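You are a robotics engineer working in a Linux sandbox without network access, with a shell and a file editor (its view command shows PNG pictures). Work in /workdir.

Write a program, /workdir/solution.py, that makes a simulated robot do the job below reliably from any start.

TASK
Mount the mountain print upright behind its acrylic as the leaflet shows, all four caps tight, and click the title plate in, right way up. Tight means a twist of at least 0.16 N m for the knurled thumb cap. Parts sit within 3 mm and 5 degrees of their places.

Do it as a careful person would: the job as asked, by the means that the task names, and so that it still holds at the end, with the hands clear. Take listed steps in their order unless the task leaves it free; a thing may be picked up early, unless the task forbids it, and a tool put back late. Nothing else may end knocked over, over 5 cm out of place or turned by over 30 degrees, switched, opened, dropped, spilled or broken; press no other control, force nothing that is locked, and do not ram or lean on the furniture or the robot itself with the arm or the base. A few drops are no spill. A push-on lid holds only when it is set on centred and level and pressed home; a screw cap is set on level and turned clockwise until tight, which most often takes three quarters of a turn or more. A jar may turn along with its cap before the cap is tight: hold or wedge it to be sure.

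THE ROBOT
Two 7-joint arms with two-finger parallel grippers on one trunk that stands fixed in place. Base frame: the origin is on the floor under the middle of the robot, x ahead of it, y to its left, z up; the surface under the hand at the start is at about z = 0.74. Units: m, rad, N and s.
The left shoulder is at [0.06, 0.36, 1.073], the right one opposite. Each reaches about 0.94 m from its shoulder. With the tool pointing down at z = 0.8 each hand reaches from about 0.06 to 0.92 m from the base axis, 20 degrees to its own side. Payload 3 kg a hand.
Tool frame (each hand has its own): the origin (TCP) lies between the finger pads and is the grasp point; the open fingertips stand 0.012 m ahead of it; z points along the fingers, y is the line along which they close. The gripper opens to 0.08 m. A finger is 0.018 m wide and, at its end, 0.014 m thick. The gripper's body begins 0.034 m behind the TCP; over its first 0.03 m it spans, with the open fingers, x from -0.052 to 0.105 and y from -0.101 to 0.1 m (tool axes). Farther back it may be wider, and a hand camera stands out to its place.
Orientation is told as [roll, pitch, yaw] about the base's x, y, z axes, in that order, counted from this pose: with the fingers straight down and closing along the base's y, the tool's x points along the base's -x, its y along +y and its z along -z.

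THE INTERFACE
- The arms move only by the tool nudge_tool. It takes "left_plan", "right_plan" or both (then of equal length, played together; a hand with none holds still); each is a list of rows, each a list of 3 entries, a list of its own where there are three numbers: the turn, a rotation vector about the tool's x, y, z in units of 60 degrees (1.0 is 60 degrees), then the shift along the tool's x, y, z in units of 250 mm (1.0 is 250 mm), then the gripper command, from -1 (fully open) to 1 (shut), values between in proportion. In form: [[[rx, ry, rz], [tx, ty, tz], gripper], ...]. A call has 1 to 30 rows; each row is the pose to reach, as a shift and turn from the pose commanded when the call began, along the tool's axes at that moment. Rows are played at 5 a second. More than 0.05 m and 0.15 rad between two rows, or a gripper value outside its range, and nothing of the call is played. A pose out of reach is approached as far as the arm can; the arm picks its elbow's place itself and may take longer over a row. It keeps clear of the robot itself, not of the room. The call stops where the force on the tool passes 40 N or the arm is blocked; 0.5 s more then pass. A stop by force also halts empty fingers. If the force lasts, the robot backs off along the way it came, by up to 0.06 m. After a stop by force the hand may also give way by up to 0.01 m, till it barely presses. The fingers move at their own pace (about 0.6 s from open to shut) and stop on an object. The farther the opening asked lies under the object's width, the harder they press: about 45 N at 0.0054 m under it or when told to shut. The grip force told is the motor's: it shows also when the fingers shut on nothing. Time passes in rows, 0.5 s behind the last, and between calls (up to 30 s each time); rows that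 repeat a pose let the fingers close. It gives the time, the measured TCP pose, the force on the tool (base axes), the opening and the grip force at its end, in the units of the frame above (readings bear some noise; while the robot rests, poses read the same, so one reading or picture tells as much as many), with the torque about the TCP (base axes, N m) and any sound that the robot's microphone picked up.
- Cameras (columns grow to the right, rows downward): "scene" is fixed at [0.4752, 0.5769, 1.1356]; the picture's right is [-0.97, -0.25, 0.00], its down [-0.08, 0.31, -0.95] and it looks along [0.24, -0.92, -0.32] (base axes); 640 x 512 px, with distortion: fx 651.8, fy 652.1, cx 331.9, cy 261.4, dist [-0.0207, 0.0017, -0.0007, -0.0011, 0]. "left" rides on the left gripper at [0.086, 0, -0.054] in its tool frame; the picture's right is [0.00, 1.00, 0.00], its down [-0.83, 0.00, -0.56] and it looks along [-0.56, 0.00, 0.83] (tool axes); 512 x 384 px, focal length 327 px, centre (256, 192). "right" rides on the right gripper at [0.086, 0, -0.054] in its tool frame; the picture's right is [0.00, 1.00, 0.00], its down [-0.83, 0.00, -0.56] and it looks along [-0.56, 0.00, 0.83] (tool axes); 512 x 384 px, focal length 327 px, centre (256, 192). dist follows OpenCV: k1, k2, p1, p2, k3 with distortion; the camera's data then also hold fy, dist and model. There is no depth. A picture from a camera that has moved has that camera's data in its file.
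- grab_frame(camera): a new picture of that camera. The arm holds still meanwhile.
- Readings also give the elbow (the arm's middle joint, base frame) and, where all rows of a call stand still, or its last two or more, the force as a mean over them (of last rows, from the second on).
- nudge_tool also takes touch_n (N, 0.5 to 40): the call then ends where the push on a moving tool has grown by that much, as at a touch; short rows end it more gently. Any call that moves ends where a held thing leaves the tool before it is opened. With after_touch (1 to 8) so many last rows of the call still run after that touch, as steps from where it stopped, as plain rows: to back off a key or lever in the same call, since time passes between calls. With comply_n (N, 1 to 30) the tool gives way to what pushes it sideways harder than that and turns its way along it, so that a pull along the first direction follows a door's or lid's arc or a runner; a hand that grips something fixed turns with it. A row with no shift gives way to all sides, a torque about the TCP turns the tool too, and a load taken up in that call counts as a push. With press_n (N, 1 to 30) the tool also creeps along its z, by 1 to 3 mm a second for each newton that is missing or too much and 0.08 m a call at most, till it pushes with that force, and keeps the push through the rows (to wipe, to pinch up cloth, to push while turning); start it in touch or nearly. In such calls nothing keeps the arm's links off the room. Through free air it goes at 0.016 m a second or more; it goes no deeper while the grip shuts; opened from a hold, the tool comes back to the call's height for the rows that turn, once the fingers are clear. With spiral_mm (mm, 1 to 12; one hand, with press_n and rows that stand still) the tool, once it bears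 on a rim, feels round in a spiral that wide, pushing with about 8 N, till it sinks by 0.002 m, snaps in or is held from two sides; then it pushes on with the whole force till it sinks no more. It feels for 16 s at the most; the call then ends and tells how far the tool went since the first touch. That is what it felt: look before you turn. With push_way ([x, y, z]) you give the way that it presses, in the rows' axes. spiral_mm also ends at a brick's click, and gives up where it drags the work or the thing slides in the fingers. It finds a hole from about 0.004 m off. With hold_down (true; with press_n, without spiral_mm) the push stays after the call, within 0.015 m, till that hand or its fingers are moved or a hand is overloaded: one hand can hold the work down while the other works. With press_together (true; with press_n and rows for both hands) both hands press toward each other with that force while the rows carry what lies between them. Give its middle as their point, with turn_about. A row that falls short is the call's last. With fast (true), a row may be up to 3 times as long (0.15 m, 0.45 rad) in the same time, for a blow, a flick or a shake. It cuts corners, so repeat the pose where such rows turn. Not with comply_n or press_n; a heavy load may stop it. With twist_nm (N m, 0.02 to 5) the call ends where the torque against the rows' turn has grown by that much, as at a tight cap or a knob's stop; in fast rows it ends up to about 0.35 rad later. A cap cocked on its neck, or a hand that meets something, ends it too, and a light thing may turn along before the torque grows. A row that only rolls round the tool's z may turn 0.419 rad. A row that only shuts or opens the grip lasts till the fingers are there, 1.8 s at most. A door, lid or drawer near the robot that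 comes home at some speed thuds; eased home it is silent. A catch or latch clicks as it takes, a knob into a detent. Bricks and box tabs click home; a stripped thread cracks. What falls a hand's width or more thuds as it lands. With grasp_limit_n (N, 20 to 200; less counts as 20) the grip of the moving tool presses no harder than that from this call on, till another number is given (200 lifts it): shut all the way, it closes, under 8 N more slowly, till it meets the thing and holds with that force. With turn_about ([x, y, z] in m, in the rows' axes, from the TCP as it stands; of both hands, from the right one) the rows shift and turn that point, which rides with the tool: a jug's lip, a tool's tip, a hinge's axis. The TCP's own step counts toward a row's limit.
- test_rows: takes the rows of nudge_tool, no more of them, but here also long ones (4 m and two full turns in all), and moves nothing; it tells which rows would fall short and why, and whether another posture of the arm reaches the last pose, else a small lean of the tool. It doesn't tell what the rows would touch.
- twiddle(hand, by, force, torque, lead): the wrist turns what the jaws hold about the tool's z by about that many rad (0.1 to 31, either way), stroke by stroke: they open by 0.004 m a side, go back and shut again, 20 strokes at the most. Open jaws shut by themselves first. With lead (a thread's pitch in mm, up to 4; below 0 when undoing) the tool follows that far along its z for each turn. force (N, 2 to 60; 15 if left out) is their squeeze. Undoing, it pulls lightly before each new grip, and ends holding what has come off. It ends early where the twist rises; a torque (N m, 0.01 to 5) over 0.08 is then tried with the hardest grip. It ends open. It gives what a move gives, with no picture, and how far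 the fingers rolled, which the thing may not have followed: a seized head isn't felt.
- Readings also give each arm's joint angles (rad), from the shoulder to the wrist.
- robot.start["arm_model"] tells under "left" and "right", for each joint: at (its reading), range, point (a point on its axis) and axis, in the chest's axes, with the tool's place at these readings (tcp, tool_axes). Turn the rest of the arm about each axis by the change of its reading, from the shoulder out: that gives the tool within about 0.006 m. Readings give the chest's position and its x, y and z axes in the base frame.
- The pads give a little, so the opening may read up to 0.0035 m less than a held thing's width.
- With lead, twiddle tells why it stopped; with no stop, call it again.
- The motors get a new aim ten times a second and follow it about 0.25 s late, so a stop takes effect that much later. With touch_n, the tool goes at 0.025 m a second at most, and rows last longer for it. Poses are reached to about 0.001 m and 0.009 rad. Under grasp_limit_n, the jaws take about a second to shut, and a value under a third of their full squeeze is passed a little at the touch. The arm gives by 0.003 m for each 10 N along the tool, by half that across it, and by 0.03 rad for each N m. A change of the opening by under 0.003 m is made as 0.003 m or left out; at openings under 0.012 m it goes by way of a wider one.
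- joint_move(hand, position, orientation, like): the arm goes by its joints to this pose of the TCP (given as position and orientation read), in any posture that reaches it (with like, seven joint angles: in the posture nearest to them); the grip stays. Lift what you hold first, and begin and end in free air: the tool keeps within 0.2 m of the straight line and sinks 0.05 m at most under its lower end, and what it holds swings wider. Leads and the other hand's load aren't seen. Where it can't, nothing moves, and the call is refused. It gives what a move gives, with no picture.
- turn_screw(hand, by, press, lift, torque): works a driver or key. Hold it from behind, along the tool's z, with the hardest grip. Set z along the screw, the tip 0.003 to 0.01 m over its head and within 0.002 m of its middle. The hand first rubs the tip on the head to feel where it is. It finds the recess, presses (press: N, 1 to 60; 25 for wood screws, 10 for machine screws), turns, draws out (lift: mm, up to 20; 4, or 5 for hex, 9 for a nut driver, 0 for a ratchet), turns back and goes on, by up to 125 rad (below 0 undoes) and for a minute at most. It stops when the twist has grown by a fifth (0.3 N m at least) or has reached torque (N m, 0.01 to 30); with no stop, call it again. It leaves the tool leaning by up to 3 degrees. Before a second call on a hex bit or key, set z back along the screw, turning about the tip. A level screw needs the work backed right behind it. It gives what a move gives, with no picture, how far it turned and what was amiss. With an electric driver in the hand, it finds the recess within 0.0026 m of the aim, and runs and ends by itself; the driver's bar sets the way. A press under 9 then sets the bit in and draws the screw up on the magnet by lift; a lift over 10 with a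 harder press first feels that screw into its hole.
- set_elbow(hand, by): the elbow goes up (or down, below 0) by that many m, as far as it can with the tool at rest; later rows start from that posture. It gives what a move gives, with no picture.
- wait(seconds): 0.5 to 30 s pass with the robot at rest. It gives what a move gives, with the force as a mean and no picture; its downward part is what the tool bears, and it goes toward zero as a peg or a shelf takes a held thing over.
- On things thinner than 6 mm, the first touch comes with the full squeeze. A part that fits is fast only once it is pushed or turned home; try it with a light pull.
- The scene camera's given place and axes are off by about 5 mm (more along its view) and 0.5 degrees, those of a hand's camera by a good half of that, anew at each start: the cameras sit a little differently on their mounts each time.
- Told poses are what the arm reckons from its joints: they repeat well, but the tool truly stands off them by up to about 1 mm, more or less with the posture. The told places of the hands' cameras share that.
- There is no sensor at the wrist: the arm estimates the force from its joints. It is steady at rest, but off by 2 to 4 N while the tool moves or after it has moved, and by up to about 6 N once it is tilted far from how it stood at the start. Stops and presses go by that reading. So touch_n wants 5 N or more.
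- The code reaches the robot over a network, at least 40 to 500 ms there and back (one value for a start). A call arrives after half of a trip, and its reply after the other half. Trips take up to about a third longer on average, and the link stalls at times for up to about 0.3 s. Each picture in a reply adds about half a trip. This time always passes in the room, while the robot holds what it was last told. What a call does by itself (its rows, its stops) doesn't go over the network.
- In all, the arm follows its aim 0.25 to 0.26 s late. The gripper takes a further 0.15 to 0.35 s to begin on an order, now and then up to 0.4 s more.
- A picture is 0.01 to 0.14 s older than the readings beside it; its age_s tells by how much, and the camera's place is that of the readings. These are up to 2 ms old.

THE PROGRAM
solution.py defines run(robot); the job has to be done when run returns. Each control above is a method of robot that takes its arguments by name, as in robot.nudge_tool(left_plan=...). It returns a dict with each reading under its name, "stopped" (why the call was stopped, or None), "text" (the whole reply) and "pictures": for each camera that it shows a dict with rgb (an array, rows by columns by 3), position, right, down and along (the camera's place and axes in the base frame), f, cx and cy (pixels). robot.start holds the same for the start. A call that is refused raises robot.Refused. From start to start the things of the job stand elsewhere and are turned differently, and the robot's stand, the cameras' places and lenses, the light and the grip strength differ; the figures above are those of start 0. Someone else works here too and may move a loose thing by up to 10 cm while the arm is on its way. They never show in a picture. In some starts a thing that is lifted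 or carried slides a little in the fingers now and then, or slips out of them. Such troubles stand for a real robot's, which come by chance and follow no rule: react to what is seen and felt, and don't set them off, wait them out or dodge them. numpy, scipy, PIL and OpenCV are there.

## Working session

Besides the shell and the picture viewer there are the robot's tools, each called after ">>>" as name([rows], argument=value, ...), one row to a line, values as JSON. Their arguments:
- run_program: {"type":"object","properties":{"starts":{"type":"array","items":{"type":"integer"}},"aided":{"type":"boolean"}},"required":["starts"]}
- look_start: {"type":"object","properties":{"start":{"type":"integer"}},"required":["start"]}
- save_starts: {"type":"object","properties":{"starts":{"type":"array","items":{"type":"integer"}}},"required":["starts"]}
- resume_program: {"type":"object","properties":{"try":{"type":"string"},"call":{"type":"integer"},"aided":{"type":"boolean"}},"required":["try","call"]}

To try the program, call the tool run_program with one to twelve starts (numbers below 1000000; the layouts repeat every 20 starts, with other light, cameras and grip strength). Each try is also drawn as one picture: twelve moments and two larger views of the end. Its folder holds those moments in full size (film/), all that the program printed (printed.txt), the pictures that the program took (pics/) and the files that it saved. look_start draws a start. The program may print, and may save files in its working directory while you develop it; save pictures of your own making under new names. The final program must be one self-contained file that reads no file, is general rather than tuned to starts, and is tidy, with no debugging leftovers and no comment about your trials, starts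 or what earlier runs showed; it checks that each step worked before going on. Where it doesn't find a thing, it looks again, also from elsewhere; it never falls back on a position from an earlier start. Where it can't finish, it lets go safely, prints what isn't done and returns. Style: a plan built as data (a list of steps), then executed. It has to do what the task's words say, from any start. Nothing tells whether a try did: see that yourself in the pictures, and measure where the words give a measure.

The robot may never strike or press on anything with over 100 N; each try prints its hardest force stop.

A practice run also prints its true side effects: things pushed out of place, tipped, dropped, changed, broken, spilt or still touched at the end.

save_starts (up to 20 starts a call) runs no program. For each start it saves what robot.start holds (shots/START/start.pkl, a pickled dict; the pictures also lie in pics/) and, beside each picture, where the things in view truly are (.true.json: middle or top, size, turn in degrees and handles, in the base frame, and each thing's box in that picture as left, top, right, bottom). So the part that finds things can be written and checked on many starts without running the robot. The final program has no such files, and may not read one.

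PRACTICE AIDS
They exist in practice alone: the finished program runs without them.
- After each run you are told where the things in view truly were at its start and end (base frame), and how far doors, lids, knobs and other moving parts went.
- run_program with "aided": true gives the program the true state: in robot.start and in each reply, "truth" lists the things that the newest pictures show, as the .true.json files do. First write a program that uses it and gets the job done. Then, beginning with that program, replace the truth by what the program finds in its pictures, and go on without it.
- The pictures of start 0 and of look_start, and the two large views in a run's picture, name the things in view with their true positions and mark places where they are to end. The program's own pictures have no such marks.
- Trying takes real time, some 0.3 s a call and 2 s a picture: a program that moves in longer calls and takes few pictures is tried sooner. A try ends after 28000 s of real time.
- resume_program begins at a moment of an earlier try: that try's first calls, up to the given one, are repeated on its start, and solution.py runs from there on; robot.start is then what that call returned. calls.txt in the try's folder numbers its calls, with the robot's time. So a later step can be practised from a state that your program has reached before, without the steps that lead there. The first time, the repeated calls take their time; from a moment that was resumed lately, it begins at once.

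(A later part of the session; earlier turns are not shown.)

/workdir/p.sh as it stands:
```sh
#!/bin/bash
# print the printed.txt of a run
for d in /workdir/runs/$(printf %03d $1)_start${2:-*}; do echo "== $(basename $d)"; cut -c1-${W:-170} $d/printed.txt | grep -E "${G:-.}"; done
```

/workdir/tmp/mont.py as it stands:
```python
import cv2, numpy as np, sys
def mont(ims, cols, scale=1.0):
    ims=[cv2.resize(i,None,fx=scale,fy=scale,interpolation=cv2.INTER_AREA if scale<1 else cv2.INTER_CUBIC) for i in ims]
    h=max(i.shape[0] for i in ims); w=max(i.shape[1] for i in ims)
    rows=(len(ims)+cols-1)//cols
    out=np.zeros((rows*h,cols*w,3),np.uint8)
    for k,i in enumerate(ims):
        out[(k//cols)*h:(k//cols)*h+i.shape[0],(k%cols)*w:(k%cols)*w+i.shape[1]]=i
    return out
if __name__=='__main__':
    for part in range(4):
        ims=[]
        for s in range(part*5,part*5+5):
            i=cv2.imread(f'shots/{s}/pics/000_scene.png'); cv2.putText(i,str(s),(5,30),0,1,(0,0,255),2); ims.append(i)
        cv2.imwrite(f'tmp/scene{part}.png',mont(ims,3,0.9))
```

```bash
cd /workdir; cat src/g_finders.py src/h_hands.py
```

```text
# ---------------------------------------------------------------------------
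# Finding the panel and the parts
# ---------------------------------------------------------------------------
WORK_HEIGHT = 0.767
LEVEL_SHIFT = [0.004, 0.004, 0, 0, 0, 0]
TOP_OUTLINES = {"barrel": barrel_top_outline, "cap": cap_top_outline}


def is_wood(hue, saturation, value):
    return (hue > 10) & (hue < 48) & (saturation > 0.3) & (value > 0.15)


def find_panel(view):
    """The panel's rough frame and the hue of its wood, or None."""
    for frame, sizes, filled in blobs(view, UP * WORK_HEIGHT, is_wood, 0.002, 0.5):
        if filled < 0.7 or sizes[0] < 0.2 or sizes[1] > 0.29:
            continue
        guesses = [sweep([view], frame @ pose(axes=about_z(90 * k)), panel_outline, 0.021, 0.0015, (-3, -1.5, 0, 1.5, 3))[0] for k in range(4)]
        fits = [fit([view], guess, [0.005, 0.005, 0.008, 0.01, 0.01, 0.03], panel_outline, (8, 4, 3, 2, 2)) for guess in guesses]
        panel, share = max(fits, key=lambda found: found[1])
        if share > 0.65:
            steps = np.linspace(-0.09, 0.09, 20)
            colour = np.median(view.flatten(panel, steps, steps)[0], axis=(0, 1))[None, None] / 255
            return pose(panel[:3, 3], about_z(heading(panel))), float(cv2.cvtColor(colour, cv2.COLOR_RGB2HSV)[0, 0, 0])
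    return None


def calibrate(views, panel, panel_spread, outline_of=panel_outline):
    """Fit the camera's mount, and within panel_spread the panel, to several views. Gives the panel and the shares."""
    mount = views[0].mount
    cameras = [view.camera for view in views]

    def placed(values, index):
        return inverse(varied(cameras[index], values[:6])) @ varied(panel, values[6:])

    values, shares = solve(views, placed, [0.004] * 3 + [0.008] * 3 + list(panel_spread), outline_of, (16, 10, 6, 4, 3, 2, 2))
    mount.error = varied(mount.error, values[:6])
    return varied(panel, values[6:]), shares


def standing_places(bench, view, pixel, height):
    """Where a point at some height over its floor can be, if it shows at this pixel."""
    places = []
    for floor in bench.floors():
        point = view.on_plane(pixel, UP * (height - floor.back[2, 3]))
        if abs(bench.floor_under(point) + height - point[2]) < 0.001 and bench.floors()[1].beside(point) < 0.15:
            places.append(point)
    return places


def find_standing(bench, view):
    """The barrels and caps that stand upright in a view."""
    maps, found = edge_maps(view), []
    for kind, outline_of in TOP_OUTLINES.items():
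        length = Part.SIZES[kind][1]

        def place_of(pixel):
            return next(iter(standing_places(bench, view, pixel, length / 2)), None)

        for _, pixel in search(view, maps, place_of, outline_of, 0.62):
            middle = place_of(pixel)
            if middle is None:
                continue
            top = view.project(middle + UP * length / 2)
            fits = [fit([view], pose(point - UP * length / 2), LEVEL_SHIFT, outline_of, (3, 2, 2))
                    for point in standing_places(bench, view, top, length)]
            frame, share = max(fits, key=lambda found: found[1] - size_error(view, found[0], outline_of), default=(None, 0))
            if share > 0.7:
                found.append(Part(kind, frame))
    return found


def size_error(view, frame, outline_of):
    """Mean pixels by which an outline misses the edges."""
    to_camera = inverse(view.camera) @ frame
    misses = Match(view, to_camera, outline_of(inverse(to_camera)[:3, 3]), 3).misses(to_camera)
    return float(np.median(np.abs(misses))) if len(misses) else 3.0


def find_lying(bench, view, standing):
    """The barrels that lie on their side in a view."""
    found, eye = [], view.camera[:3, 3]
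    others = bench.jig() + [part.block() for part in standing + bench.mounted + bench.loose if part.upright]
    for pixel, axis in glints(view, bench.point(0, 0, TABLE + 2 * BARREL_RADIUS)):
        for top in standing_places(bench, view, pixel, 1.85 * BARREL_RADIUS)[-1:]:
            ray = top + np.linspace(-0.012, 0.06, 30)[:, None] * unit(eye - top)
            if min(block.gaps(ray).min() for block in others) < 0.001 or np.linalg.norm(eye - top) > 0.4:
                continue
            guess = pose(top - UP * 0.85 * BARREL_RADIUS, np.c_[UP, np.cross(axis, UP), axis])
            fits = [fit([view], varied(guess, [0, aside, 0, 0, 0, 0]), [0, 0.002, 0.002, 0.02, 0, 0], barrel_outline, (4, 3, 2, 2), 1.2)
                    for aside in (-0.005, -0.0025, 0, 0.0025, 0.005)]
            frame, share = max(fits, key=lambda found: found[1])
            if share > 0.4:
                found.append(Part("barrel", frame))
    return found


def find_title(bench, view):
    """The title plate, laid level where its gold label shows, or None."""
    def is_gold(hue, saturation, value):
        return (hue > bench.wood_hue + 8) & (hue < 68) & (saturation > 0.3) & (value > 0.25)

    for frame, sizes, filled in blobs(view, bench.point(0, 0, MAT + TITLE_THICK + TITLE_PINS), is_gold, 0.001, 0.3):
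        if filled > 0.6 and 0.005 < sizes[0] < 0.026 and 0.052 < sizes[1] < 0.08:
            if apply(inverse(bench.panel), frame[:3, 3])[0] < BOARD_MIDDLE[0] + BOARD_HALF[0]:
                return Part("title", frame)
    return None


def observe(bench, view):
    """Bring the list of small loose parts up to date with a view."""
    eye = view.camera[:3, 3]
    flat_parts = [part.block() for part in bench.loose + bench.mounted if part.kind in ("print", "acrylic")]
    taken = flat_parts + bench.jig()[:len(STUDS)] + [part.block() for part in bench.mounted]
    title = find_title(bench, view)
    found = [part for part in find_standing(bench, view) if min(block.beside(part.point) for block in taken) > 0.003]
    found += [title] if title else []
    found += find_lying(bench, view, found)
    for part in list(bench.loose):
        if part.kind in ("print", "acrylic"):
            continue
        rim = part.point + ring(UP * 0.008, 0.04 if part.kind == "title" else 0.016, ANY_COLOUR, 8)[:, :3]
        in_plain_view = (np.linalg.norm(eye - part.point) < 0.26 and view.shows(view.project(rim)).all()
                         and not bench.hidden(part.point + UP * 0.01, eye, part, 0.002))
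        seen_again = any(np.linalg.norm((new.point - part.point)[:2]) < 0.015 for new in found)
        if in_plain_view or seen_again or (title and part.kind == "title"):
            bench.loose.remove(part)
    bench.loose += found


def find_sheet(views, guess):
    """The frame of a sheet that lies level near the guess, or None."""
    frame, _ = sweep(views, guess, sheet_outline, 0.036, 0.0015, np.arange(-12, 13, 1.5))
    frame, share = fit(views, frame, [0.003, 0.003, 0.0005, 0.003, 0.003, 0.03], sheet_outline, (4, 3, 2, 2), 1.2)
    return frame if share > 0.5 else None


def picture_colours(view, frame):
    """How blue a sheet's picture area is, and how much lighter its upper part is than its lower one."""
    flat, shown = view.flatten(frame, np.linspace(-0.055, 0.055, 24), np.linspace(-0.06, 0.06, 24))
    blue = (flat[..., 2] - flat[..., 0]) / (flat.sum(axis=2) + 1)
    lower, upper = (np.sum((flat.mean(axis=2) * shown)[rows]) / max(shown[rows].sum(), 1) for rows in (np.s_[:8], np.s_[-8:]))
    return float(np.mean(blue[shown])), float(upper - lower)


# ---------------------------------------------------------------------------
# Getting about, looking and choosing poses
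# ---------------------------------------------------------------------------
TRAVEL_HEIGHT = 0.12
WANTED_ROOM = 0.005
TOUCH = 7
OVERVIEWS = ((0.58, -0.36), (0.58, -0.10), (0.55, -0.60), (0.40, -0.36), (0.50, 0.12), (0.38, -0.08))
CALIBRATION_VIEWS = ((0, 10, 0.29), (-70, 0, 0.23), (0, 0, 0.20), (80, 0, 0.23), (160, 25, 0.28))
SURVEY = ((-0.15, -0.33), (0.03, -0.30), (-0.15, -0.10), (-0.15, 0.13), (0.05, 0.16), (0.05, 0.37), (-0.13, 0.39))
WIDER_SURVEY = ((-0.25, 0.42), (-0.25, 0.15), (-0.25, -0.12), (-0.25, -0.38), (-0.05, -0.47), (0.09, -0.17),
                (0.0, 0.0), (0.12, 0.25), (0.02, 0.50))
PARKING = pose((0.30, 0.20, 1.10), hand_axes(20))


class Hands:
    """The two arms at the bench. The right one works; the left one lends its camera."""

    def __init__(self, robot):
        self.robot = robot
        self.arm, self.helper = Arm(robot, "right"), Arm(robot, "left")
        self.bench = None

    def detour(self, target):
        """Waypoints that lead up, across and down to a pose."""
        height = (self.bench.panel[2, 3] if self.bench else WORK_HEIGHT) + TRAVEL_HEIGHT
        start = self.arm.tool
        if np.linalg.norm((target - start)[:2, 3]) < 0.012 and np.linalg.norm((target - start)[:3, :3]) < 0.15:
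            return [target]
        raised = [shifted(tool, UP * (height - tool[2, 3])) for tool in (start, target) if tool[2, 3] < height - 0.005]
        return raised + [target]

    def travel(self, target, opening=None, step=0.03):
        self.arm.go(*self.detour(target), opening=opening, step=step)

    def strain(self, tool):
        """A price for poses near the end of the arm's reach or the wrist's range, and for turning the hand."""
        wound = self.arm.winding(tool)[1]
        return (max(0.0, self.arm.stretch(tool) - 0.69) / 0.015 + max(0.0, abs(wound) - 115) / 30
                + abs(wound - self.arm.winding(self.arm.tool)[1]) / 360)

    def choose(self, options, opening, but=None, least_room=0.0003, lead_in=0.03):
        """The best of (price, pose) options that the arm reaches from above with room for the hand, or None."""
        priced = [(price + self.strain(tool), tool) for price, tool in options if self.arm.within_range(tool)]
        ranked = []
        for price, tool in sorted(priced, key=lambda option: option[0]):
            if len(ranked) >= 6 and price > ranked[5][0]:
                break
            room = self.bench.clearance(tool, opening, but)
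            if room > least_room:
                ranked.append((price + 4 * max(0.0, 1 - room / WANTED_ROOM), tool))
                ranked.sort(key=lambda option: option[0])
        for _, tool in ranked[:6]:
            if self.arm.can_pass(self.detour(shifted(tool, UP * lead_in)) + [tool]):
                return tool
        return None

    def look_at(self, point, span, but=None, yaw=0, opening=FULL_OPENING):
        """A picture of a point from the steepest side on which nothing hides it."""
        options = []
        for turned in range(-90, 181, 30):
            for lean in (0, 12, 24):
                tool = looking_at(point, hand_axes(turned, lean), span)
                eye = apply(tool, CAMERA_IN_TOOL[:3, 3])
                rim = point + ring(np.zeros(3), 0.011, ANY_COLOUR, 6)[:, :3]
                hidden = np.mean([self.bench.hidden(place, eye, but) for place in rim]) if self.arm.within_range(tool) else 1
                options.append((abs(wrapped(turned - yaw)) / 90 + abs(lean - 12) / 24 + 6 * hidden, tool))
        tool = self.choose(options, opening, least_room=0.012, lead_in=0.0)
        if tool is None:
            return None
        self.travel(tool, opening)
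        return self.arm.look()

    def survey_view(self, x, y):
        tool = looking_at(self.bench.point(x, y, MAT), hand_axes(0, 8), 0.29)
        for _ in range(20):
            if self.arm.stretch(tool) > WRIST_REACH - 0.02:
                tool = shifted(tool, 0.01 * unit(self.arm.shoulder - tool[:3, 3]) * [1, 1, 0])
        self.travel(tool, FULL_OPENING, step=0.04)
        return self.arm.look()

    def find_bench(self):
        """Find the panel, and learn from several sides where it is and how the camera sits."""
        self.helper.go(PARKING)
        for x, y in OVERVIEWS:
            self.arm.go(pose((x, y, WORK_HEIGHT + 0.36), hand_axes(0, 12)), opening=FULL_OPENING)
            found = find_panel(self.arm.look())
            if found:
                break
        else:
            raise Trouble("the panel was not found")
        self.bench, views = Bench(*found), []
        for yaw, lean, span in CALIBRATION_VIEWS:
            self.travel(looking_at(self.bench.point(-0.03, 0), hand_axes(yaw, lean), span))
            views.append(self.arm.look())
            self.bench.panel, shares = calibrate(views, self.bench.panel, [0.008] * 3 + [0, 0, 0.03])
        if np.median(shares) < 0.6:
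            raise Trouble("the panel was not seen clearly enough to work on")
        rise = self.feel_height(self.bench.frame(-0.03, 0)) - self.bench.panel[2, 3]
        debug('rise', rise*1000)
        if abs(rise) > 0.008:
            raise Trouble("the panel is not where it was seen")
        self.arm.mount.error[:3, 3] -= rise * CAMERA_IN_TOOL[2, :3]
        self.bench.panel, _ = calibrate(views, shifted(self.bench.panel, UP * rise), [0.004, 0.004, 0, 0, 0, 0.02])

    def feel_height(self, place, above=0.012):
        """The height of the surface at a place, felt with the shut fingers."""
        tips = pose(place[:3, 3] + UP * FINGER_TIP, hand_axes(heading(place)))
        self.travel(shifted(tips, UP * above), SHUT)
        if not self.arm.move(shifted(tips, -UP * 0.012), step=0.002, touch_n=TOUCH):
            raise Trouble("the fingers met nothing where a surface should be")
        height = self.arm.tool[2, 3] - FINGER_TIP
        debug('feel', height, self.arm.force)
        self.arm.move(shifted(tips, UP * above))
        return height

    def take_stock(self):
        """Note where the sheets and the small parts lie."""
        views = [self.survey_view(x, y) for x, y in SURVEY]
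        for side in (1, -1):
            guess = self.bench.frame(RESTS[0], side * RESTS[1], REST_TOP + SHEET_THICK)
            view = min(views, key=lambda seen: np.linalg.norm(seen.project(guess[:3, 3]) - seen.centre))
            frame = find_sheet([view], guess)
            frame = guess if frame is None else frame
            self.bench.loose.append(Part("print" if picture_colours(view, frame)[0] > 0.12 else "acrylic", frame))
        for view in views:
            observe(self.bench, view)

    def locate(self, kind, near):
        """A loose part of this kind, freshly seen from close by."""
        places = iter(SURVEY + WIDER_SURVEY)
        for _ in range(40):
            part = self.bench.nearest(kind, near)
            if part is None:
                place = next(places, None)
                if place is None:
                    break
                observe(self.bench, self.survey_view(*place))
                continue
            for yaw in (0, 90):
                view = self.look_at(part.point + UP * 0.008, 0.19, part, yaw)
                if view is not None:
                    observe(self.bench, view)
                    seen = self.bench.nearest(kind, part.point, 0.03)
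                    if seen is not None and seen is not part:
                        return seen
            if part in self.bench.loose:
                self.bench.loose.remove(part)
        raise Trouble(f"no loose {kind} was found")
```

```bash
cd /workdir; cat src/i_barrels.py dev/dbg.py dev/r1.py
```

```text
# ---------------------------------------------------------------------------
# Barrels and caps
# ---------------------------------------------------------------------------
ATTEMPTS = 7
HOVER = 0.035


def upright_grasps(part, leans):
    """Ways to take a standing barrel or cap by its wall."""
    length = Part.SIZES[part.kind][1]
    options = []
    for yaw in range(-180, 180, 15):
        for lean in leans:
            tips = FINGER_TIP * math.cos(rad(lean)) + 0.009 * abs(math.sin(rad(lean)))
            height = max(length - 0.003, tips + 0.003) - length / 2
            for aside in (0, -0.003, 0.003) if part.kind == "barrel" else (0,):
                back = (height - length / 4) * math.tan(rad(lean))
                place = part.point + UP * height + about_z(yaw) @ [aside + back, 0, 0]
                options.append((abs(lean) / 15 + abs(aside) / 0.004, pose(place, hand_axes(yaw, lean))))
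    return options


def lying_grasps(part):
    """Ways to take a lying barrel across its wall; those that allow standing it up come first."""
    pad = np.array([(x, 0, z) for x in np.linspace(-0.009, 0.009, 19) for z in np.linspace(-0.006, FINGER_TIP, 19)])
    options = []
    for yaw in math.degrees(math.atan2(part.frame[1, 2], part.frame[0, 2])) + np.array([0, 180]):
        for lean in (-24, -20, -10, 0, 10, 20, 30, 40, 45):
            axes = hand_axes(yaw, lean)
            points = pad @ axes.T
            touching = points[np.abs(points[:, 2] - points[:, 2].min() - (BARREL_RADIUS - 0.0025)) < 0.001]
            price = 0 if lean < -15 else 0.5 if lean > 35 else 5 + abs(lean) / 30
            options.append((price, pose(part.point - touching.mean(axis=0), axes)))
    return options


def take(hands, part, options):
    """Grasp a loose part and lift it. Gives its frame in the tool's, or None if that failed."""
    arm, bench = hands.arm, hands.bench
    width = 2 * Part.SIZES[part.kind][0]
    for spare in (0.016, 0.008):
        grasp = hands.choose(options, width + spare, part)
        if grasp is not None:
            break
    else:
        raise Trouble(f"there is no room to grasp a {part.kind}")
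    hover = shifted(grasp, UP * HOVER)
    hands.travel(hover, width + spare)
    arm.settle(hover, 0.001)
    frame = sight(arm.look(), part)
    if frame is None:
        return None
    grasp = shifted(grasp, frame[:3, 3] - part.point)
    part.frame = frame
    if arm.move(grasp, step=0.006, touch_n=TOUCH + 3):
        arm.move(hover, step=0.01)
        return None
    arm.settle(grasp)
    arm.grip(SHUT, grasp_limit_n=200)
    held = inverse(arm.tool) @ frame
    held[1, 3] = 0
    if not holds(arm, width):
        let_go(arm, width + spare)
        return None
    bench.loose.remove(part)
    if part.upright: in_hand(arm, arm.look(), held, part.kind)
    arm.move(shifted(hover, way_out(bench, part)), step=0.008)
    return held if holds(arm, width) else None


def holds(arm, width):
    return -0.0045 < arm.opening - width < 0.002


def let_go(arm, opening, rise=HOVER):
    arm.grip(opening)
    arm.move(shifted(arm.tool, UP * rise), step=0.012)


def way_out(bench, part):
    """A small step away from whatever stands right beside a part."""
    steps = [np.zeros(3)] + list(ring(np.zeros(3), 0.006, ANY_COLOUR, 8)[:, :3])
    blocks = bench.obstacles(part)
    top = part.point + UP * BARREL_HEIGHT / 2
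    return max(steps, key=lambda step: min([0.016] + [block.gaps(top + step) for block in blocks]))


def sight(view, part):
    """Where a part is, by a picture from just above it, or None if it has gone."""
    if part.upright:
        frame, share = fit([view], part.frame, LEVEL_SHIFT, TOP_OUTLINES[part.kind], (8, 4, 3, 2))
        return frame if share > 0.55 else None
    frame, share = fit([view], part.frame, [0, 0.001, 0.001, 0.01, 0, 0], barrel_outline, (4, 3, 2), 1.2)
    return frame if share > 0.3 else None


def placings(target, held):
    """Poses that bring a held round part to the target frame, turned any way about the vertical."""
    return [(0.0, shifted(pose(axes=about_z(yaw)) @ pose(axes=target[:3, :3]) @ inverse(held), target[:3, 3]))
            for yaw in range(-180, 180, 15)]


def put_down(hands, held, tilts):
    """Set a held barrel on a free spot, with its axis at the first tilt that the hand has room for."""
    arm, bench = hands.arm, hands.bench
    spots = [bench.point(x, y, MAT) for x in np.arange(-0.16, -0.05, 0.02) for y in np.arange(-0.16, 0.41, 0.03)]
    room = [min([0.05] + [block.beside(spot) for block in bench.obstacles() + bench.floors()[:1]]) for spot in spots]
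    prices = [np.linalg.norm(spot - bench.point(-0.1, 0.2)) / 0.2 - 60 * free for spot, free in zip(spots, room)]
    axis = held[:3, 2] * (1 if held[2, 2] < 0 else -1)
    held = pose(held[:3, 3], np.c_[np.cross([0, 1, 0], axis), [0, 1, 0], axis])
    options = []
    for index in np.argsort(prices)[:8]:
        for rank, tilt in enumerate(tilts):
            for side in (-1, 1):
                rise = BARREL_HEIGHT / 2 * math.cos(rad(tilt)) + BARREL_RADIUS * math.sin(rad(tilt)) + 0.001
                target = pose(spots[index] + UP * rise, about_y(side * tilt))
                options += [(prices[index] - min(prices) + rank + lean_price(tool), tool) for _, tool in placings(target, held)[::2]]
    tool = hands.choose(options, 2 * BARREL_RADIUS + 0.012, least_room=0.002)
    if tool is None:
        raise Trouble("there is no room to put a barrel down")
    hands.travel(shifted(tool, UP * 0.02), step=0.02)
    arm.move(tool, step=0.005, touch_n=TOUCH)
    let_go(arm, 2 * BARREL_RADIUS + 0.012)
    bench.loose.append(Part("barrel", pose((tool @ held)[:3, 3])))


def lean_price(tool):
    """Steep hands are the easiest on the wrist, and forward ones bring it near its straight pose."""
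    return angle_between(tool[:3, 2], -UP) / 40 + 2 * max(0.0, tool[0, 2])


def barrel_seen_on(hands, stud):
    """Whether a barrel sits on this stud, down on the panel."""
    seat = hands.bench.frame(*stud, BARREL_HEIGHT / 2)
    for yaw in (0, 70):
        view = hands.look_at(seat[:3, 3], 0.17, yaw=yaw)
        if view is not None:
            frame, share = fit([view], seat, [0.001, 0.001, 0.001, 0, 0, 0], seated_barrel_outline, (5, 3, 2))
            debug('   seen', (frame-seat)[:3,3]*1000, share)
            if share > 0.55 and distance(frame, seat) < 0.004:
                return True
    return False


def in_hand(arm, view, held, kind):
    """How a barrel or cap now sits between the pads."""
    expected = view.tool @ held
    along_pads = pose(expected[:3, 3], view.tool[:3, :3])
    to_camera, offset = inverse(view.camera), inverse(along_pads) @ expected
    outline_of = barrel_outline if kind == "barrel" else cap_outline
    values, shares = solve([view], lambda change, _: to_camera @ varied(along_pads, change) @ offset,
                           [0.001, 0.0005, 0.002, 0, 0.05, 0], outline_of, (12, 8, 5, 3, 2, 2))
    debug('   in hand', values[:3]*1000, math.degrees(values[4]), shares[0])
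    return inverse(view.tool) @ varied(along_pads, values) @ offset


def onto_stud(hands, stud, held, length, depth):
    """Lower a held barrel or cap onto a stud until it is depth down on it. Tells whether it got there."""
    arm, bench = hands.arm, hands.bench
    width = arm.opening
    on_tip = bench.frame(*stud, STUD_HEIGHT + length / 2)
    seated = hands.choose(placings(shifted(on_tip, -UP * depth), held), width + 0.012, least_room=-0.004, lead_in=depth + 0.01)
    if seated is None:
        raise Trouble("a stud is out of reach")
    above = shifted(seated, UP * (depth + 0.013))
    hands.travel(above, step=0.02)
    arm.settle(above)
    if not holds(arm, width + 0.001):
        return False
    view = arm.look()
    now = in_hand(arm, view, held, "barrel")
    foot, share = fit([view], bench.frame(*stud), LEVEL_SHIFT, stud_outline, (10, 6, 3, 2, 2))
    shift = foot[:3, 3] - bench.point(*stud)
    debug('   stud', (view.tool[:3,:3].T@shift)*1000, share)
    seated = shifted(seated, shift)
    arm.move(shifted(seated, UP * (depth + 0.003)))
    arm.settle(shifted(seated, UP * (depth + 0.003)), 0.0002)
    stopped = arm.move(seated, step=0.003, touch_n=2 * TOUCH)
    debug('   down', bool(stopped), arm.tool[:3,:3].T@(arm.tool-seated)[:3,3]*1000, arm.tool[:3,:3].T@arm.force, arm.opening)
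    if arm.tool[2, 3] - seated[2, 3] > 0.004:
        arm.play([arm.aim] * 3, press_n=8, spiral_mm=2, push_way=(arm.tool[:3, :3].T @ -UP).tolist())
        debug('   spiral', arm.tool[:3,:3].T@(arm.tool-seated)[:3,3]*1000)
        arm.move(shifted(arm.tool, UP * (seated[2, 3] - arm.tool[2, 3])), step=0.003, touch_n=2 * TOUCH)
    return arm.tool[2, 3] - seated[2, 3] < 0.004


def mount_barrel(hands, stud):
    bench = hands.bench
    for _ in range(ATTEMPTS):
        part = hands.locate("barrel", bench.point(*stud))
        debug('barrel', apply(inverse(bench.panel), part.point), part.upright)
        held = take(hands, part, upright_grasps(part, (0, -10, 10, -20, 20, 30, 40)) if part.upright else lying_grasps(part))
        if held is None: debug('   NOT HELD', hands.arm.opening)
        if held is None:
            continue
        if not part.upright:
            put_down(hands, held, (0, 12, 24) if abs(held[2, 2]) > 0.3 else (90,))
            continue
        if onto_stud(hands, stud, held, BARREL_HEIGHT, STUD_HEIGHT - 0.001):
            let_go(hands.arm, 2 * BARREL_RADIUS + 0.012)
        elif holds(hands.arm, 2 * BARREL_RADIUS):
            put_down(hands, held, (0,))
            continue
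        if barrel_seen_on(hands, stud):
            bench.mounted.append(Part("barrel", bench.frame(*stud, BARREL_HEIGHT / 2)))
            return
    raise Trouble("a barrel did not go onto its stud")


np.set_printoptions(precision=3,suppress=True,linewidth=200)
def debug(*a): print(*[np.round(x,3) if isinstance(x,(float,np.floating)) else x for x in a])
def truth(robot,name,cam='scene'):
    t=robot.grab_frame(camera=cam).get('truth',[])
    return [(x['centre'],x['yaw'],x['tilt']) for x in t if x['name'].startswith(name)]
def run(robot):
    h=Hands(robot)
    try:
        h.find_bench(); h.take_stock()
        debug('panel',h.bench.panel[:3,3],[p.kind[0] for p in h.bench.loose])
        for stud in STUDS: mount_barrel(h,stud)
    except Trouble as t: print("TROUBLE",t)
    print("."*1500)
```

```bash
cd /workdir; cat dev/e6.py; cat tmp/ed.py tmp/d.py tmp/v.py; ls runs | tail -20; ls runs/013_start2 runs/013_start2/pics | head -80
```

```text
def run(robot):
    L=Arm(robot,'left'); A=Arm(robot,'right')
    o=np.array([0.655,-0.327,0])
    p,R=lookat(np.array([0.70,0.29,0.87]),[0.66,-0.037,0.81])
    L.go(p+[0,0,0.1],R,turn=0.1); L.go(p,R)
    psi=-25
    def rep(tag):
        t=truth(robot,'mount'); print(tag,t,A.f,round(A.width,4),A.r['right_grasp_force'],A.p-A.cp); return np.array(t[0][0])
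    th0,d=62,0.013
    deff=d*math.cos(rad(psi))+0.0085*abs(math.sin(rad(psi)))
    wm=lambda m:(0.003+deff*math.sin(rad(m)))/math.cos(rad(m))
    E0=o+[-0.025,0.29,0.774]
    p,R,g=padpose(E0,th0,psi,wm(th0),d)
    A.go(p+[-0.03,0,0.08],R,w=wm(th0)+0.012,turn=0.08)
    A.go(p+[-0.03,0,0.0],step=0.01,touch_n=10); rep('before')
    A.go(p,step=0.005,touch_n=10); rep('in')
    A.play([(A.cp,A.cR,1.0)]*3,grasp_limit_n=20); rep('shut')
    piv=o+[0.09,0.29,0.774]
    E=lambda a: piv+0.115*np.array([-math.cos(rad(a)),0,math.sin(rad(a))])
    def pose(s):
        a=36*s; th=th0+(36-th0)*s
        return padpose(E(a),th,psi,wm(th-a),d)[:2]+(1.0,)
    for k in range(5):
        A.play([pose(s) for s in np.linspace(k/5,(k+1)/5,7)[1:]]); rep('s%d'%k)
    A.play([(A.cp,A.cR,1.0)]*3,grasp_limit_n=200); rep('hard')
    A.go(A.cp+[0,0,0.05],step=0.005); rep('lifted')
    A.go(A.cp,sheetR(26,psi),turn=0.03); rep('26')
    A.go(o+[-0.01,0,0.9],step=0.015); rep('carried'); print(A.q)
def sub(f,a,b):
    p='/workdir/src/'+f; s=open(p).read(); assert s.count(a)>=1,(f,a); open(p,'w').write(s.replace(a,b))
def between(f,a,b,new):
    p='/workdir/src/'+f; s=open(p).read(); i=s.index(a); j=s.index(b,i+1) if b else len(s); open(p,'w').write(s[:i]+new+s[j:])
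import sys,glob,json,os,numpy as np,cv2,types
from mont import mont
np.set_printoptions(precision=4,suppress=True,linewidth=200)
def build(parts=None):
    fs=sorted(glob.glob('/workdir/src/*.py'))
    src=''.join(open(f).read() for f in fs)
    open('/workdir/tmp/built.py','w').write(src)
    m=types.ModuleType('S'); exec(compile(src,'/workdir/tmp/built.py','exec'),m.__dict__); return m
S=build()
def pic(f):
    j=json.load(open(f[:-4]+'.json')); j['rgb']=cv2.imread(f)[:,:,::-1].copy(); return j
def pics(run,start,cam='right'):
    fs=sorted(glob.glob(f'/workdir/runs/{run:03d}_start{start}/pics/*_{cam}.png'),key=lambda f:int(os.path.basename(f).split('_')[0]))
    return [pic(f) for f in fs]
def things(s):
    seen={}
    for c in ['scene','left','right']:
        for t in json.load(open(f'/workdir/shots/{s%20}/pics/000_{c}.true.json'))['things']: seen[(t['name'],tuple(t['centre']))]=t
    return list(seen.values())
def origin(s):
    ac=[t for t in things(s) if t['name'].startswith('acry')][0]['centre']
    return np.array([ac[0]-0.05,ac[1]+0.29,0])
def draw(v,items,sc=2,box=None):
    im=cv2.resize(np.clip(v.rgb[:,:,::-1],0,255).astype(np.uint8),None,fx=sc,fy=sc,interpolation=cv2.INTER_CUBIC)
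    allp=[]
    for frame,fn in items:
        ol=fn(S.apply(S.inverse(frame),v.camera[:3,3])); px=v.project(S.apply(frame,ol[:,:3])); allp.append(px)
        for p,ok in zip(px,v.shows(px)):
            if ok: cv2.circle(im,tuple(np.rint((p+0.5)*sc-0.5).astype(int)),1,(0,0,255),-1)
    if box:
        c=np.clip(np.vstack(allp).mean(0),box,[512-box,384-box]).astype(int)
        im=im[(c[1]-box)*sc:(c[1]+box)*sc,(c[0]-box)*sc:(c[0]+box)*sc]
    return im
def calibrated(run,s,sl=slice(8,None)):
    m=S.Mount(); V=[S.View(p,m,0.08) for p in pics(run,s)]
    C=V[sl]
    if s==0: C=C[:-1]
    P=S.pose(origin(s)+[0.02,0,0.766])
    told=[S.inverse(v.told) for v in C]
    x,q=S.solve(C,lambda x,i:S.inverse(S.varied(np.eye(4),x[:6]))@told[i]@S.varied(P,x[6:]),[.004]*3+[.008]*3+[.01]*3+[0,0,.03],S.panel_outline,(14,8,4,3,2,2))
    m.error=S.varied(np.eye(4),x[:6])
    return V,S.varied(P,x[6:]),q
def runviews(run,s,cam='right',m=None):
    m=m or S.Mount(); P=pics(run,s,cam); return [S.View(p,m,0.08) for p in P]
def names(run,start,cam='right'):
    return [int(os.path.basename(f).split('_')[0]) for f in sorted(glob.glob(f'/workdir/runs/{run:03d}_start{start}/pics/*_{cam}.png'),key=lambda f:int(os.path.basename(f).split('_')[0]))]
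def recal(run,s):
    V=runviews(run,s); k=0 if names(run,s)[0] else 1
    P,hue=S.find_panel(V[k])
    for n in range(1,6): P,q=S.calibrate(V[k+1:k+1+n],P,[.008]*3+[0,0,.03])
    return V,P,q
import cv2,sys,glob,os
from mont import mont
# usage: v.py run cols scale rot cam [ids or a:b index slice]  env CROP=x0,y0,x1,y1
rs=sys.argv[1].split("_"); run=glob.glob(f"/workdir/runs/{int(rs[0]):03d}_"+("start"+rs[1] if len(rs)>1 else "*"))[0]; cols=int(sys.argv[2]); sc=float(sys.argv[3]); ro=int(sys.argv[4]); cam=sys.argv[5]
fs=sorted(glob.glob(f'{run}/pics/*_{cam}.png' if cam!='any' else f'{run}/pics/*.png'),key=lambda f:int(os.path.basename(f).split('_')[0]))
sel=[]
for a in sys.argv[6:]:
    if ':' in a:
        x=[int(v) if v else None for v in a.split(':')]; sel+=fs[slice(*x)]
    else: sel+=[f for f in fs if int(os.path.basename(f).split('_')[0])==int(a)]
ims=[]
for f in sel:
    i=cv2.imread(f)
    if ro and 'scene' not in f: i=cv2.rotate(i,cv2.ROTATE_180)
    if os.environ.get('CROP'):
        x0,y0,x1,y1=map(int,os.environ['CROP'].split(',')); i=i[y0:y1,x0:x1].copy()
    cv2.putText(i,os.path.basename(f)[:-4],(3,12),0,0.4,(0,0,255),1); ims.append(i)
cv2.imwrite('/workdir/tmp/a.png',mont(ims,cols,sc))
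003_start2
004_start2
005_start2
006_start2
007_start7
008_start7
009_start7
010_start0
010_start10
010_start13
010_start16
010_start17
010_start18
010_start4
010_start8
011_start0
012_start2
013_start15
013_start2
013_start7
runs/013_start2:
calls.txt
film
film.png
pics
printed.txt
solution.py

runs/013_start2/pics:
000_left.json
000_left.png
000_right.json
000_right.png
000_scene.json
000_scene.png
004_right.json
004_right.png
006_right.json
006_right.png
009_right.json
009_right.png
011_right.json
011_right.png
014_right.json
014_right.png
016_right.json
016_right.png
024_right.json
024_right.png
026_right.json
026_right.png
028_right.json
028_right.png
031_right.json
031_right.png
033_right.json
033_right.png
035_right.json
035_right.png
038_right.json
038_right.png
042_right.json
042_right.png
045_right.json
045_right.png
052_right.json
052_right.png
061_right.json
061_right.png
073_right.json
073_right.png
077_right.json
077_right.png
080_right.json
080_right.png
085_right.json
085_right.png
093_right.json
093_right.png
105_right.json
105_right.png
108_right.json
108_right.png
112_right.json
112_right.png
119_right.json
119_right.png
127_right.json
127_right.png
138_right.json
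138_right.png
142_right.json
142_right.png
145_right.json
145_right.png
152_right.json
152_right.png
161_right.json
161_right.png
172_right.json
```

View /workdir/start0/pics/000_scene.png

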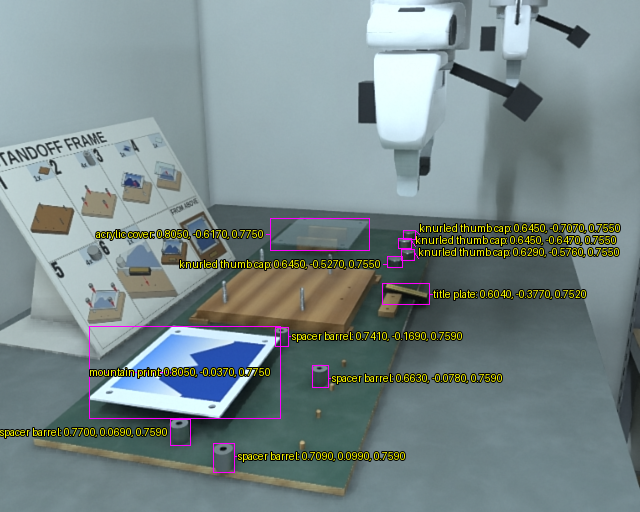

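```bash
cd /workdir; cat dev/base1.py; tail -12 runs/013_start2/calls.txt | cut -c1-200; tail -3 runs/013_start7/calls.txt | cut -c1-200;  tail -3 runs/013_start15/calls.txt | cut -c1-200; ./p.sh 13 2
```

```text
import numpy as np, cv2, math, pickle
from scipy.spatial.transform import Rotation as Rot
DOWN = np.diag([-1.0, 1.0, -1.0])
def rot(axis, a):
    v = {'x':(1,0,0),'y':(0,1,0),'z':(0,0,1)}[axis] if isinstance(axis,str) else axis
    return Rot.from_rotvec(np.array(v,float)*a).as_matrix()
def rv(R): return Rot.from_matrix(R).as_rotvec()
rad=math.radians
CAM_P=np.array([0.086,0,-0.054]); CAM_A=np.array([-0.5624,0,0.8269])
class Arm:
    def __init__(s, robot, side):
        s.robot=robot; s.side=side; s.take(robot.start); s.cp,s.cR=s.p.copy(),s.R.copy(); s.g=1-2*s.width/0.08; s.g=max(-1,min(1,s.g))
    def take(s,r):
        s.r=r
        s.p=np.array(r[s.side+'_position']); s.R=Rot.from_euler('xyz',r[s.side+'_orientation']).as_matrix()@DOWN
        s.width=r[s.side+'_gripper_width']; s.f=np.array(r[s.side+'_force']); s.q=np.array(r[s.side+'_joint angles'])
    def rows(s,poses):
        return [[list(map(float,rv(s.cR.T@R)/rad(60))),list(map(float,s.cR.T@(p-s.cp)/0.25)),float(g)] for p,R,g in poses]
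    def play(s,poses,**kw):
        for i in range(0,len(poses),30):
            ch=poses[i:i+30]
            r=s.robot.nudge_tool(**{s.side+'_plan':s.rows(ch)},**kw); s.take(r)
            s.cp,s.cR,s.g=ch[-1]
            if r['stopped']:
                s.cp,s.cR=s.p.copy(),s.R.copy(); print('STOP',r['stopped']); return r
        return r
    def line(s,p,R=None,w=None,step=0.04,turn=0.13,frm=None):
        p0,R0,g0=frm or (s.cp,s.cR,s.g)
        R=R0 if R is None else R; g=g0 if w is None else 1-2*w/0.08
        p=np.array(p,float); v=rv(R0.T@R)
        n=max(1,math.ceil(np.linalg.norm(p-p0)/step),math.ceil(np.linalg.norm(v)/turn))
        return [(p0+(p-p0)*k/n,R0@rot(v,k/n),g) for k in range(1,n+1)]
    def go(s,p,R=None,w=None,step=0.04,turn=0.13,**kw):
        return s.play(s.line(p,R,w,step,turn),**kw)
    def look(s):
        r=s.robot.grab_frame(camera=s.side); return r['pictures'][s.side]
    def cam_at(s,target,dist,R):
        s.go(np.array(target)-R@(CAM_P+CAM_A*dist),R)
        return s.look()
def ori(yaw=0,pitch=0,roll=0):
    return rot('z',rad(yaw))@rot('y',rad(pitch))@rot('x',rad(roll))@DOWN
np.set_printoptions(precision=4,suppress=True,linewidth=200)
def lookat(cam,target,roll=0):
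    """tool pose that puts the hand camera at cam, looking at target; fingers at picture bottom = world up (roll 0)"""
    a=np.array(target,float)-cam; a/=np.linalg.norm(a)
    r=np.cross([0,0,1.],a); r/=np.linalg.norm(r); d=np.cross(a,r)
    C=np.c_[r,d,a]@rot('z',rad(roll))
    Ct=np.array([[0,1,0],[-0.8269,0,-0.5624],[-0.5624,0,0.8269]]).T
    R=Rot.from_matrix(C@Ct.T).as_matrix()
    return np.array(cam)-R@CAM_P,R
def sheetR(th,psi):
    return rot('y',rad(th))@rot('z',rad(psi))@rot('y',-rad(90))@rot('z',rad(90 if psi<0 else -90))@DOWN
def padpose(E,th,psi,w,d):
    R=sheetR(th,psi); n=rot('y',rad(th))@[0,0,1]
    return np.array(E)+n*w/2+R[:,2]*(d-0.012),R,1-2*w/0.08
def truth(robot,name,cam='left'):
    r=robot.grab_frame(camera=cam); t=r['truth']
    t=t['things'] if isinstance(t,dict) and 'things' in t else t
    return [(x['centre'],x['yaw'],x['tilt']) for x in t if x['name'].startswith(name)]
135 190.2 s nudge_tool
136 190.3 s grab_frame
137 191.3 s nudge_tool
138 192.3 s nudge_tool
139 193.3 s nudge_tool
140 194.3 s nudge_tool
141 197.7 s nudge_tool
142 199.3 s nudge_tool
143 200.7 s nudge_tool
144 201.0 s test_rows
145 203.8 s nudge_tool
146 203.9 s grab_frame
159 217.0 s test_rows
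160 219.3 s nudge_tool
161 219.4 s grab_frame
158 241.8 s test_rows
159 244.3 s nudge_tool
160 244.6 s grab_frame
== 013_start2
feel 0.767 [0.1 0.6 1.6]
rise 1.849
panel [ 0.724 -0.325  0.767] ['p', 'a', 'c', 'c', 'c', 'c', 'b', 't', 'b', 'b', 'b']
barrel [ 0.004  0.161 -0.008] True
   in hand [-0.     0.079 -1.563] -0.596 0.829
   in hand [-0.118  0.036 -1.339] 0.088 0.999
   stud [-0.444 -0.162  0.001] 0.994
   down False [ 0.406 -0.28  -0.199] [0.286 0.848 0.094] 0.016
   seen [-0.61  -0.761  0.414] 0.875
barrel [-0.196  0.184 -0.017] True
   in hand [-0.796  0.096 -1.663] -0.041 0.969
   in hand [-0.533  0.095 -1.786] 0.067 0.981
   stud [-0.648  0.452 -0.005] 0.734
   down False [-0.425 -0.415  0.199] [ 0.966 -0.331 -0.196] 0.017
   seen [0.25  0.004 0.209] 0.885
barrel [-0.164  0.364 -0.008] True
   in hand [-1.15   0.042 -2.124] 0.018 0.946
   in hand [-1.265  0.039 -2.057] -0.012 1.0
   stud [-0.258 -0.18  -0.001] 0.996
   down False [ 0.58  -0.535 -0.394] [ 1.456  0.311 -0.185] 0.017
   seen [-0.509 -0.583 -0.319] 0.935
barrel [-0.059  0.414 -0.008] True
   in hand [-0.784 -0.009 -1.646] -0.025 0.862
   in hand [-0.736 -0.004 -1.68 ] -0.092 0.939
   stud [-0.529  0.403 -0.003] 0.923
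   down False [-0.174 -0.054  0.801] [ 0.537 -0.729  0.096] 0.016
   seen [ 0.541 -0.61   0.302] 0.994
..........................................................................................................................................................................
```

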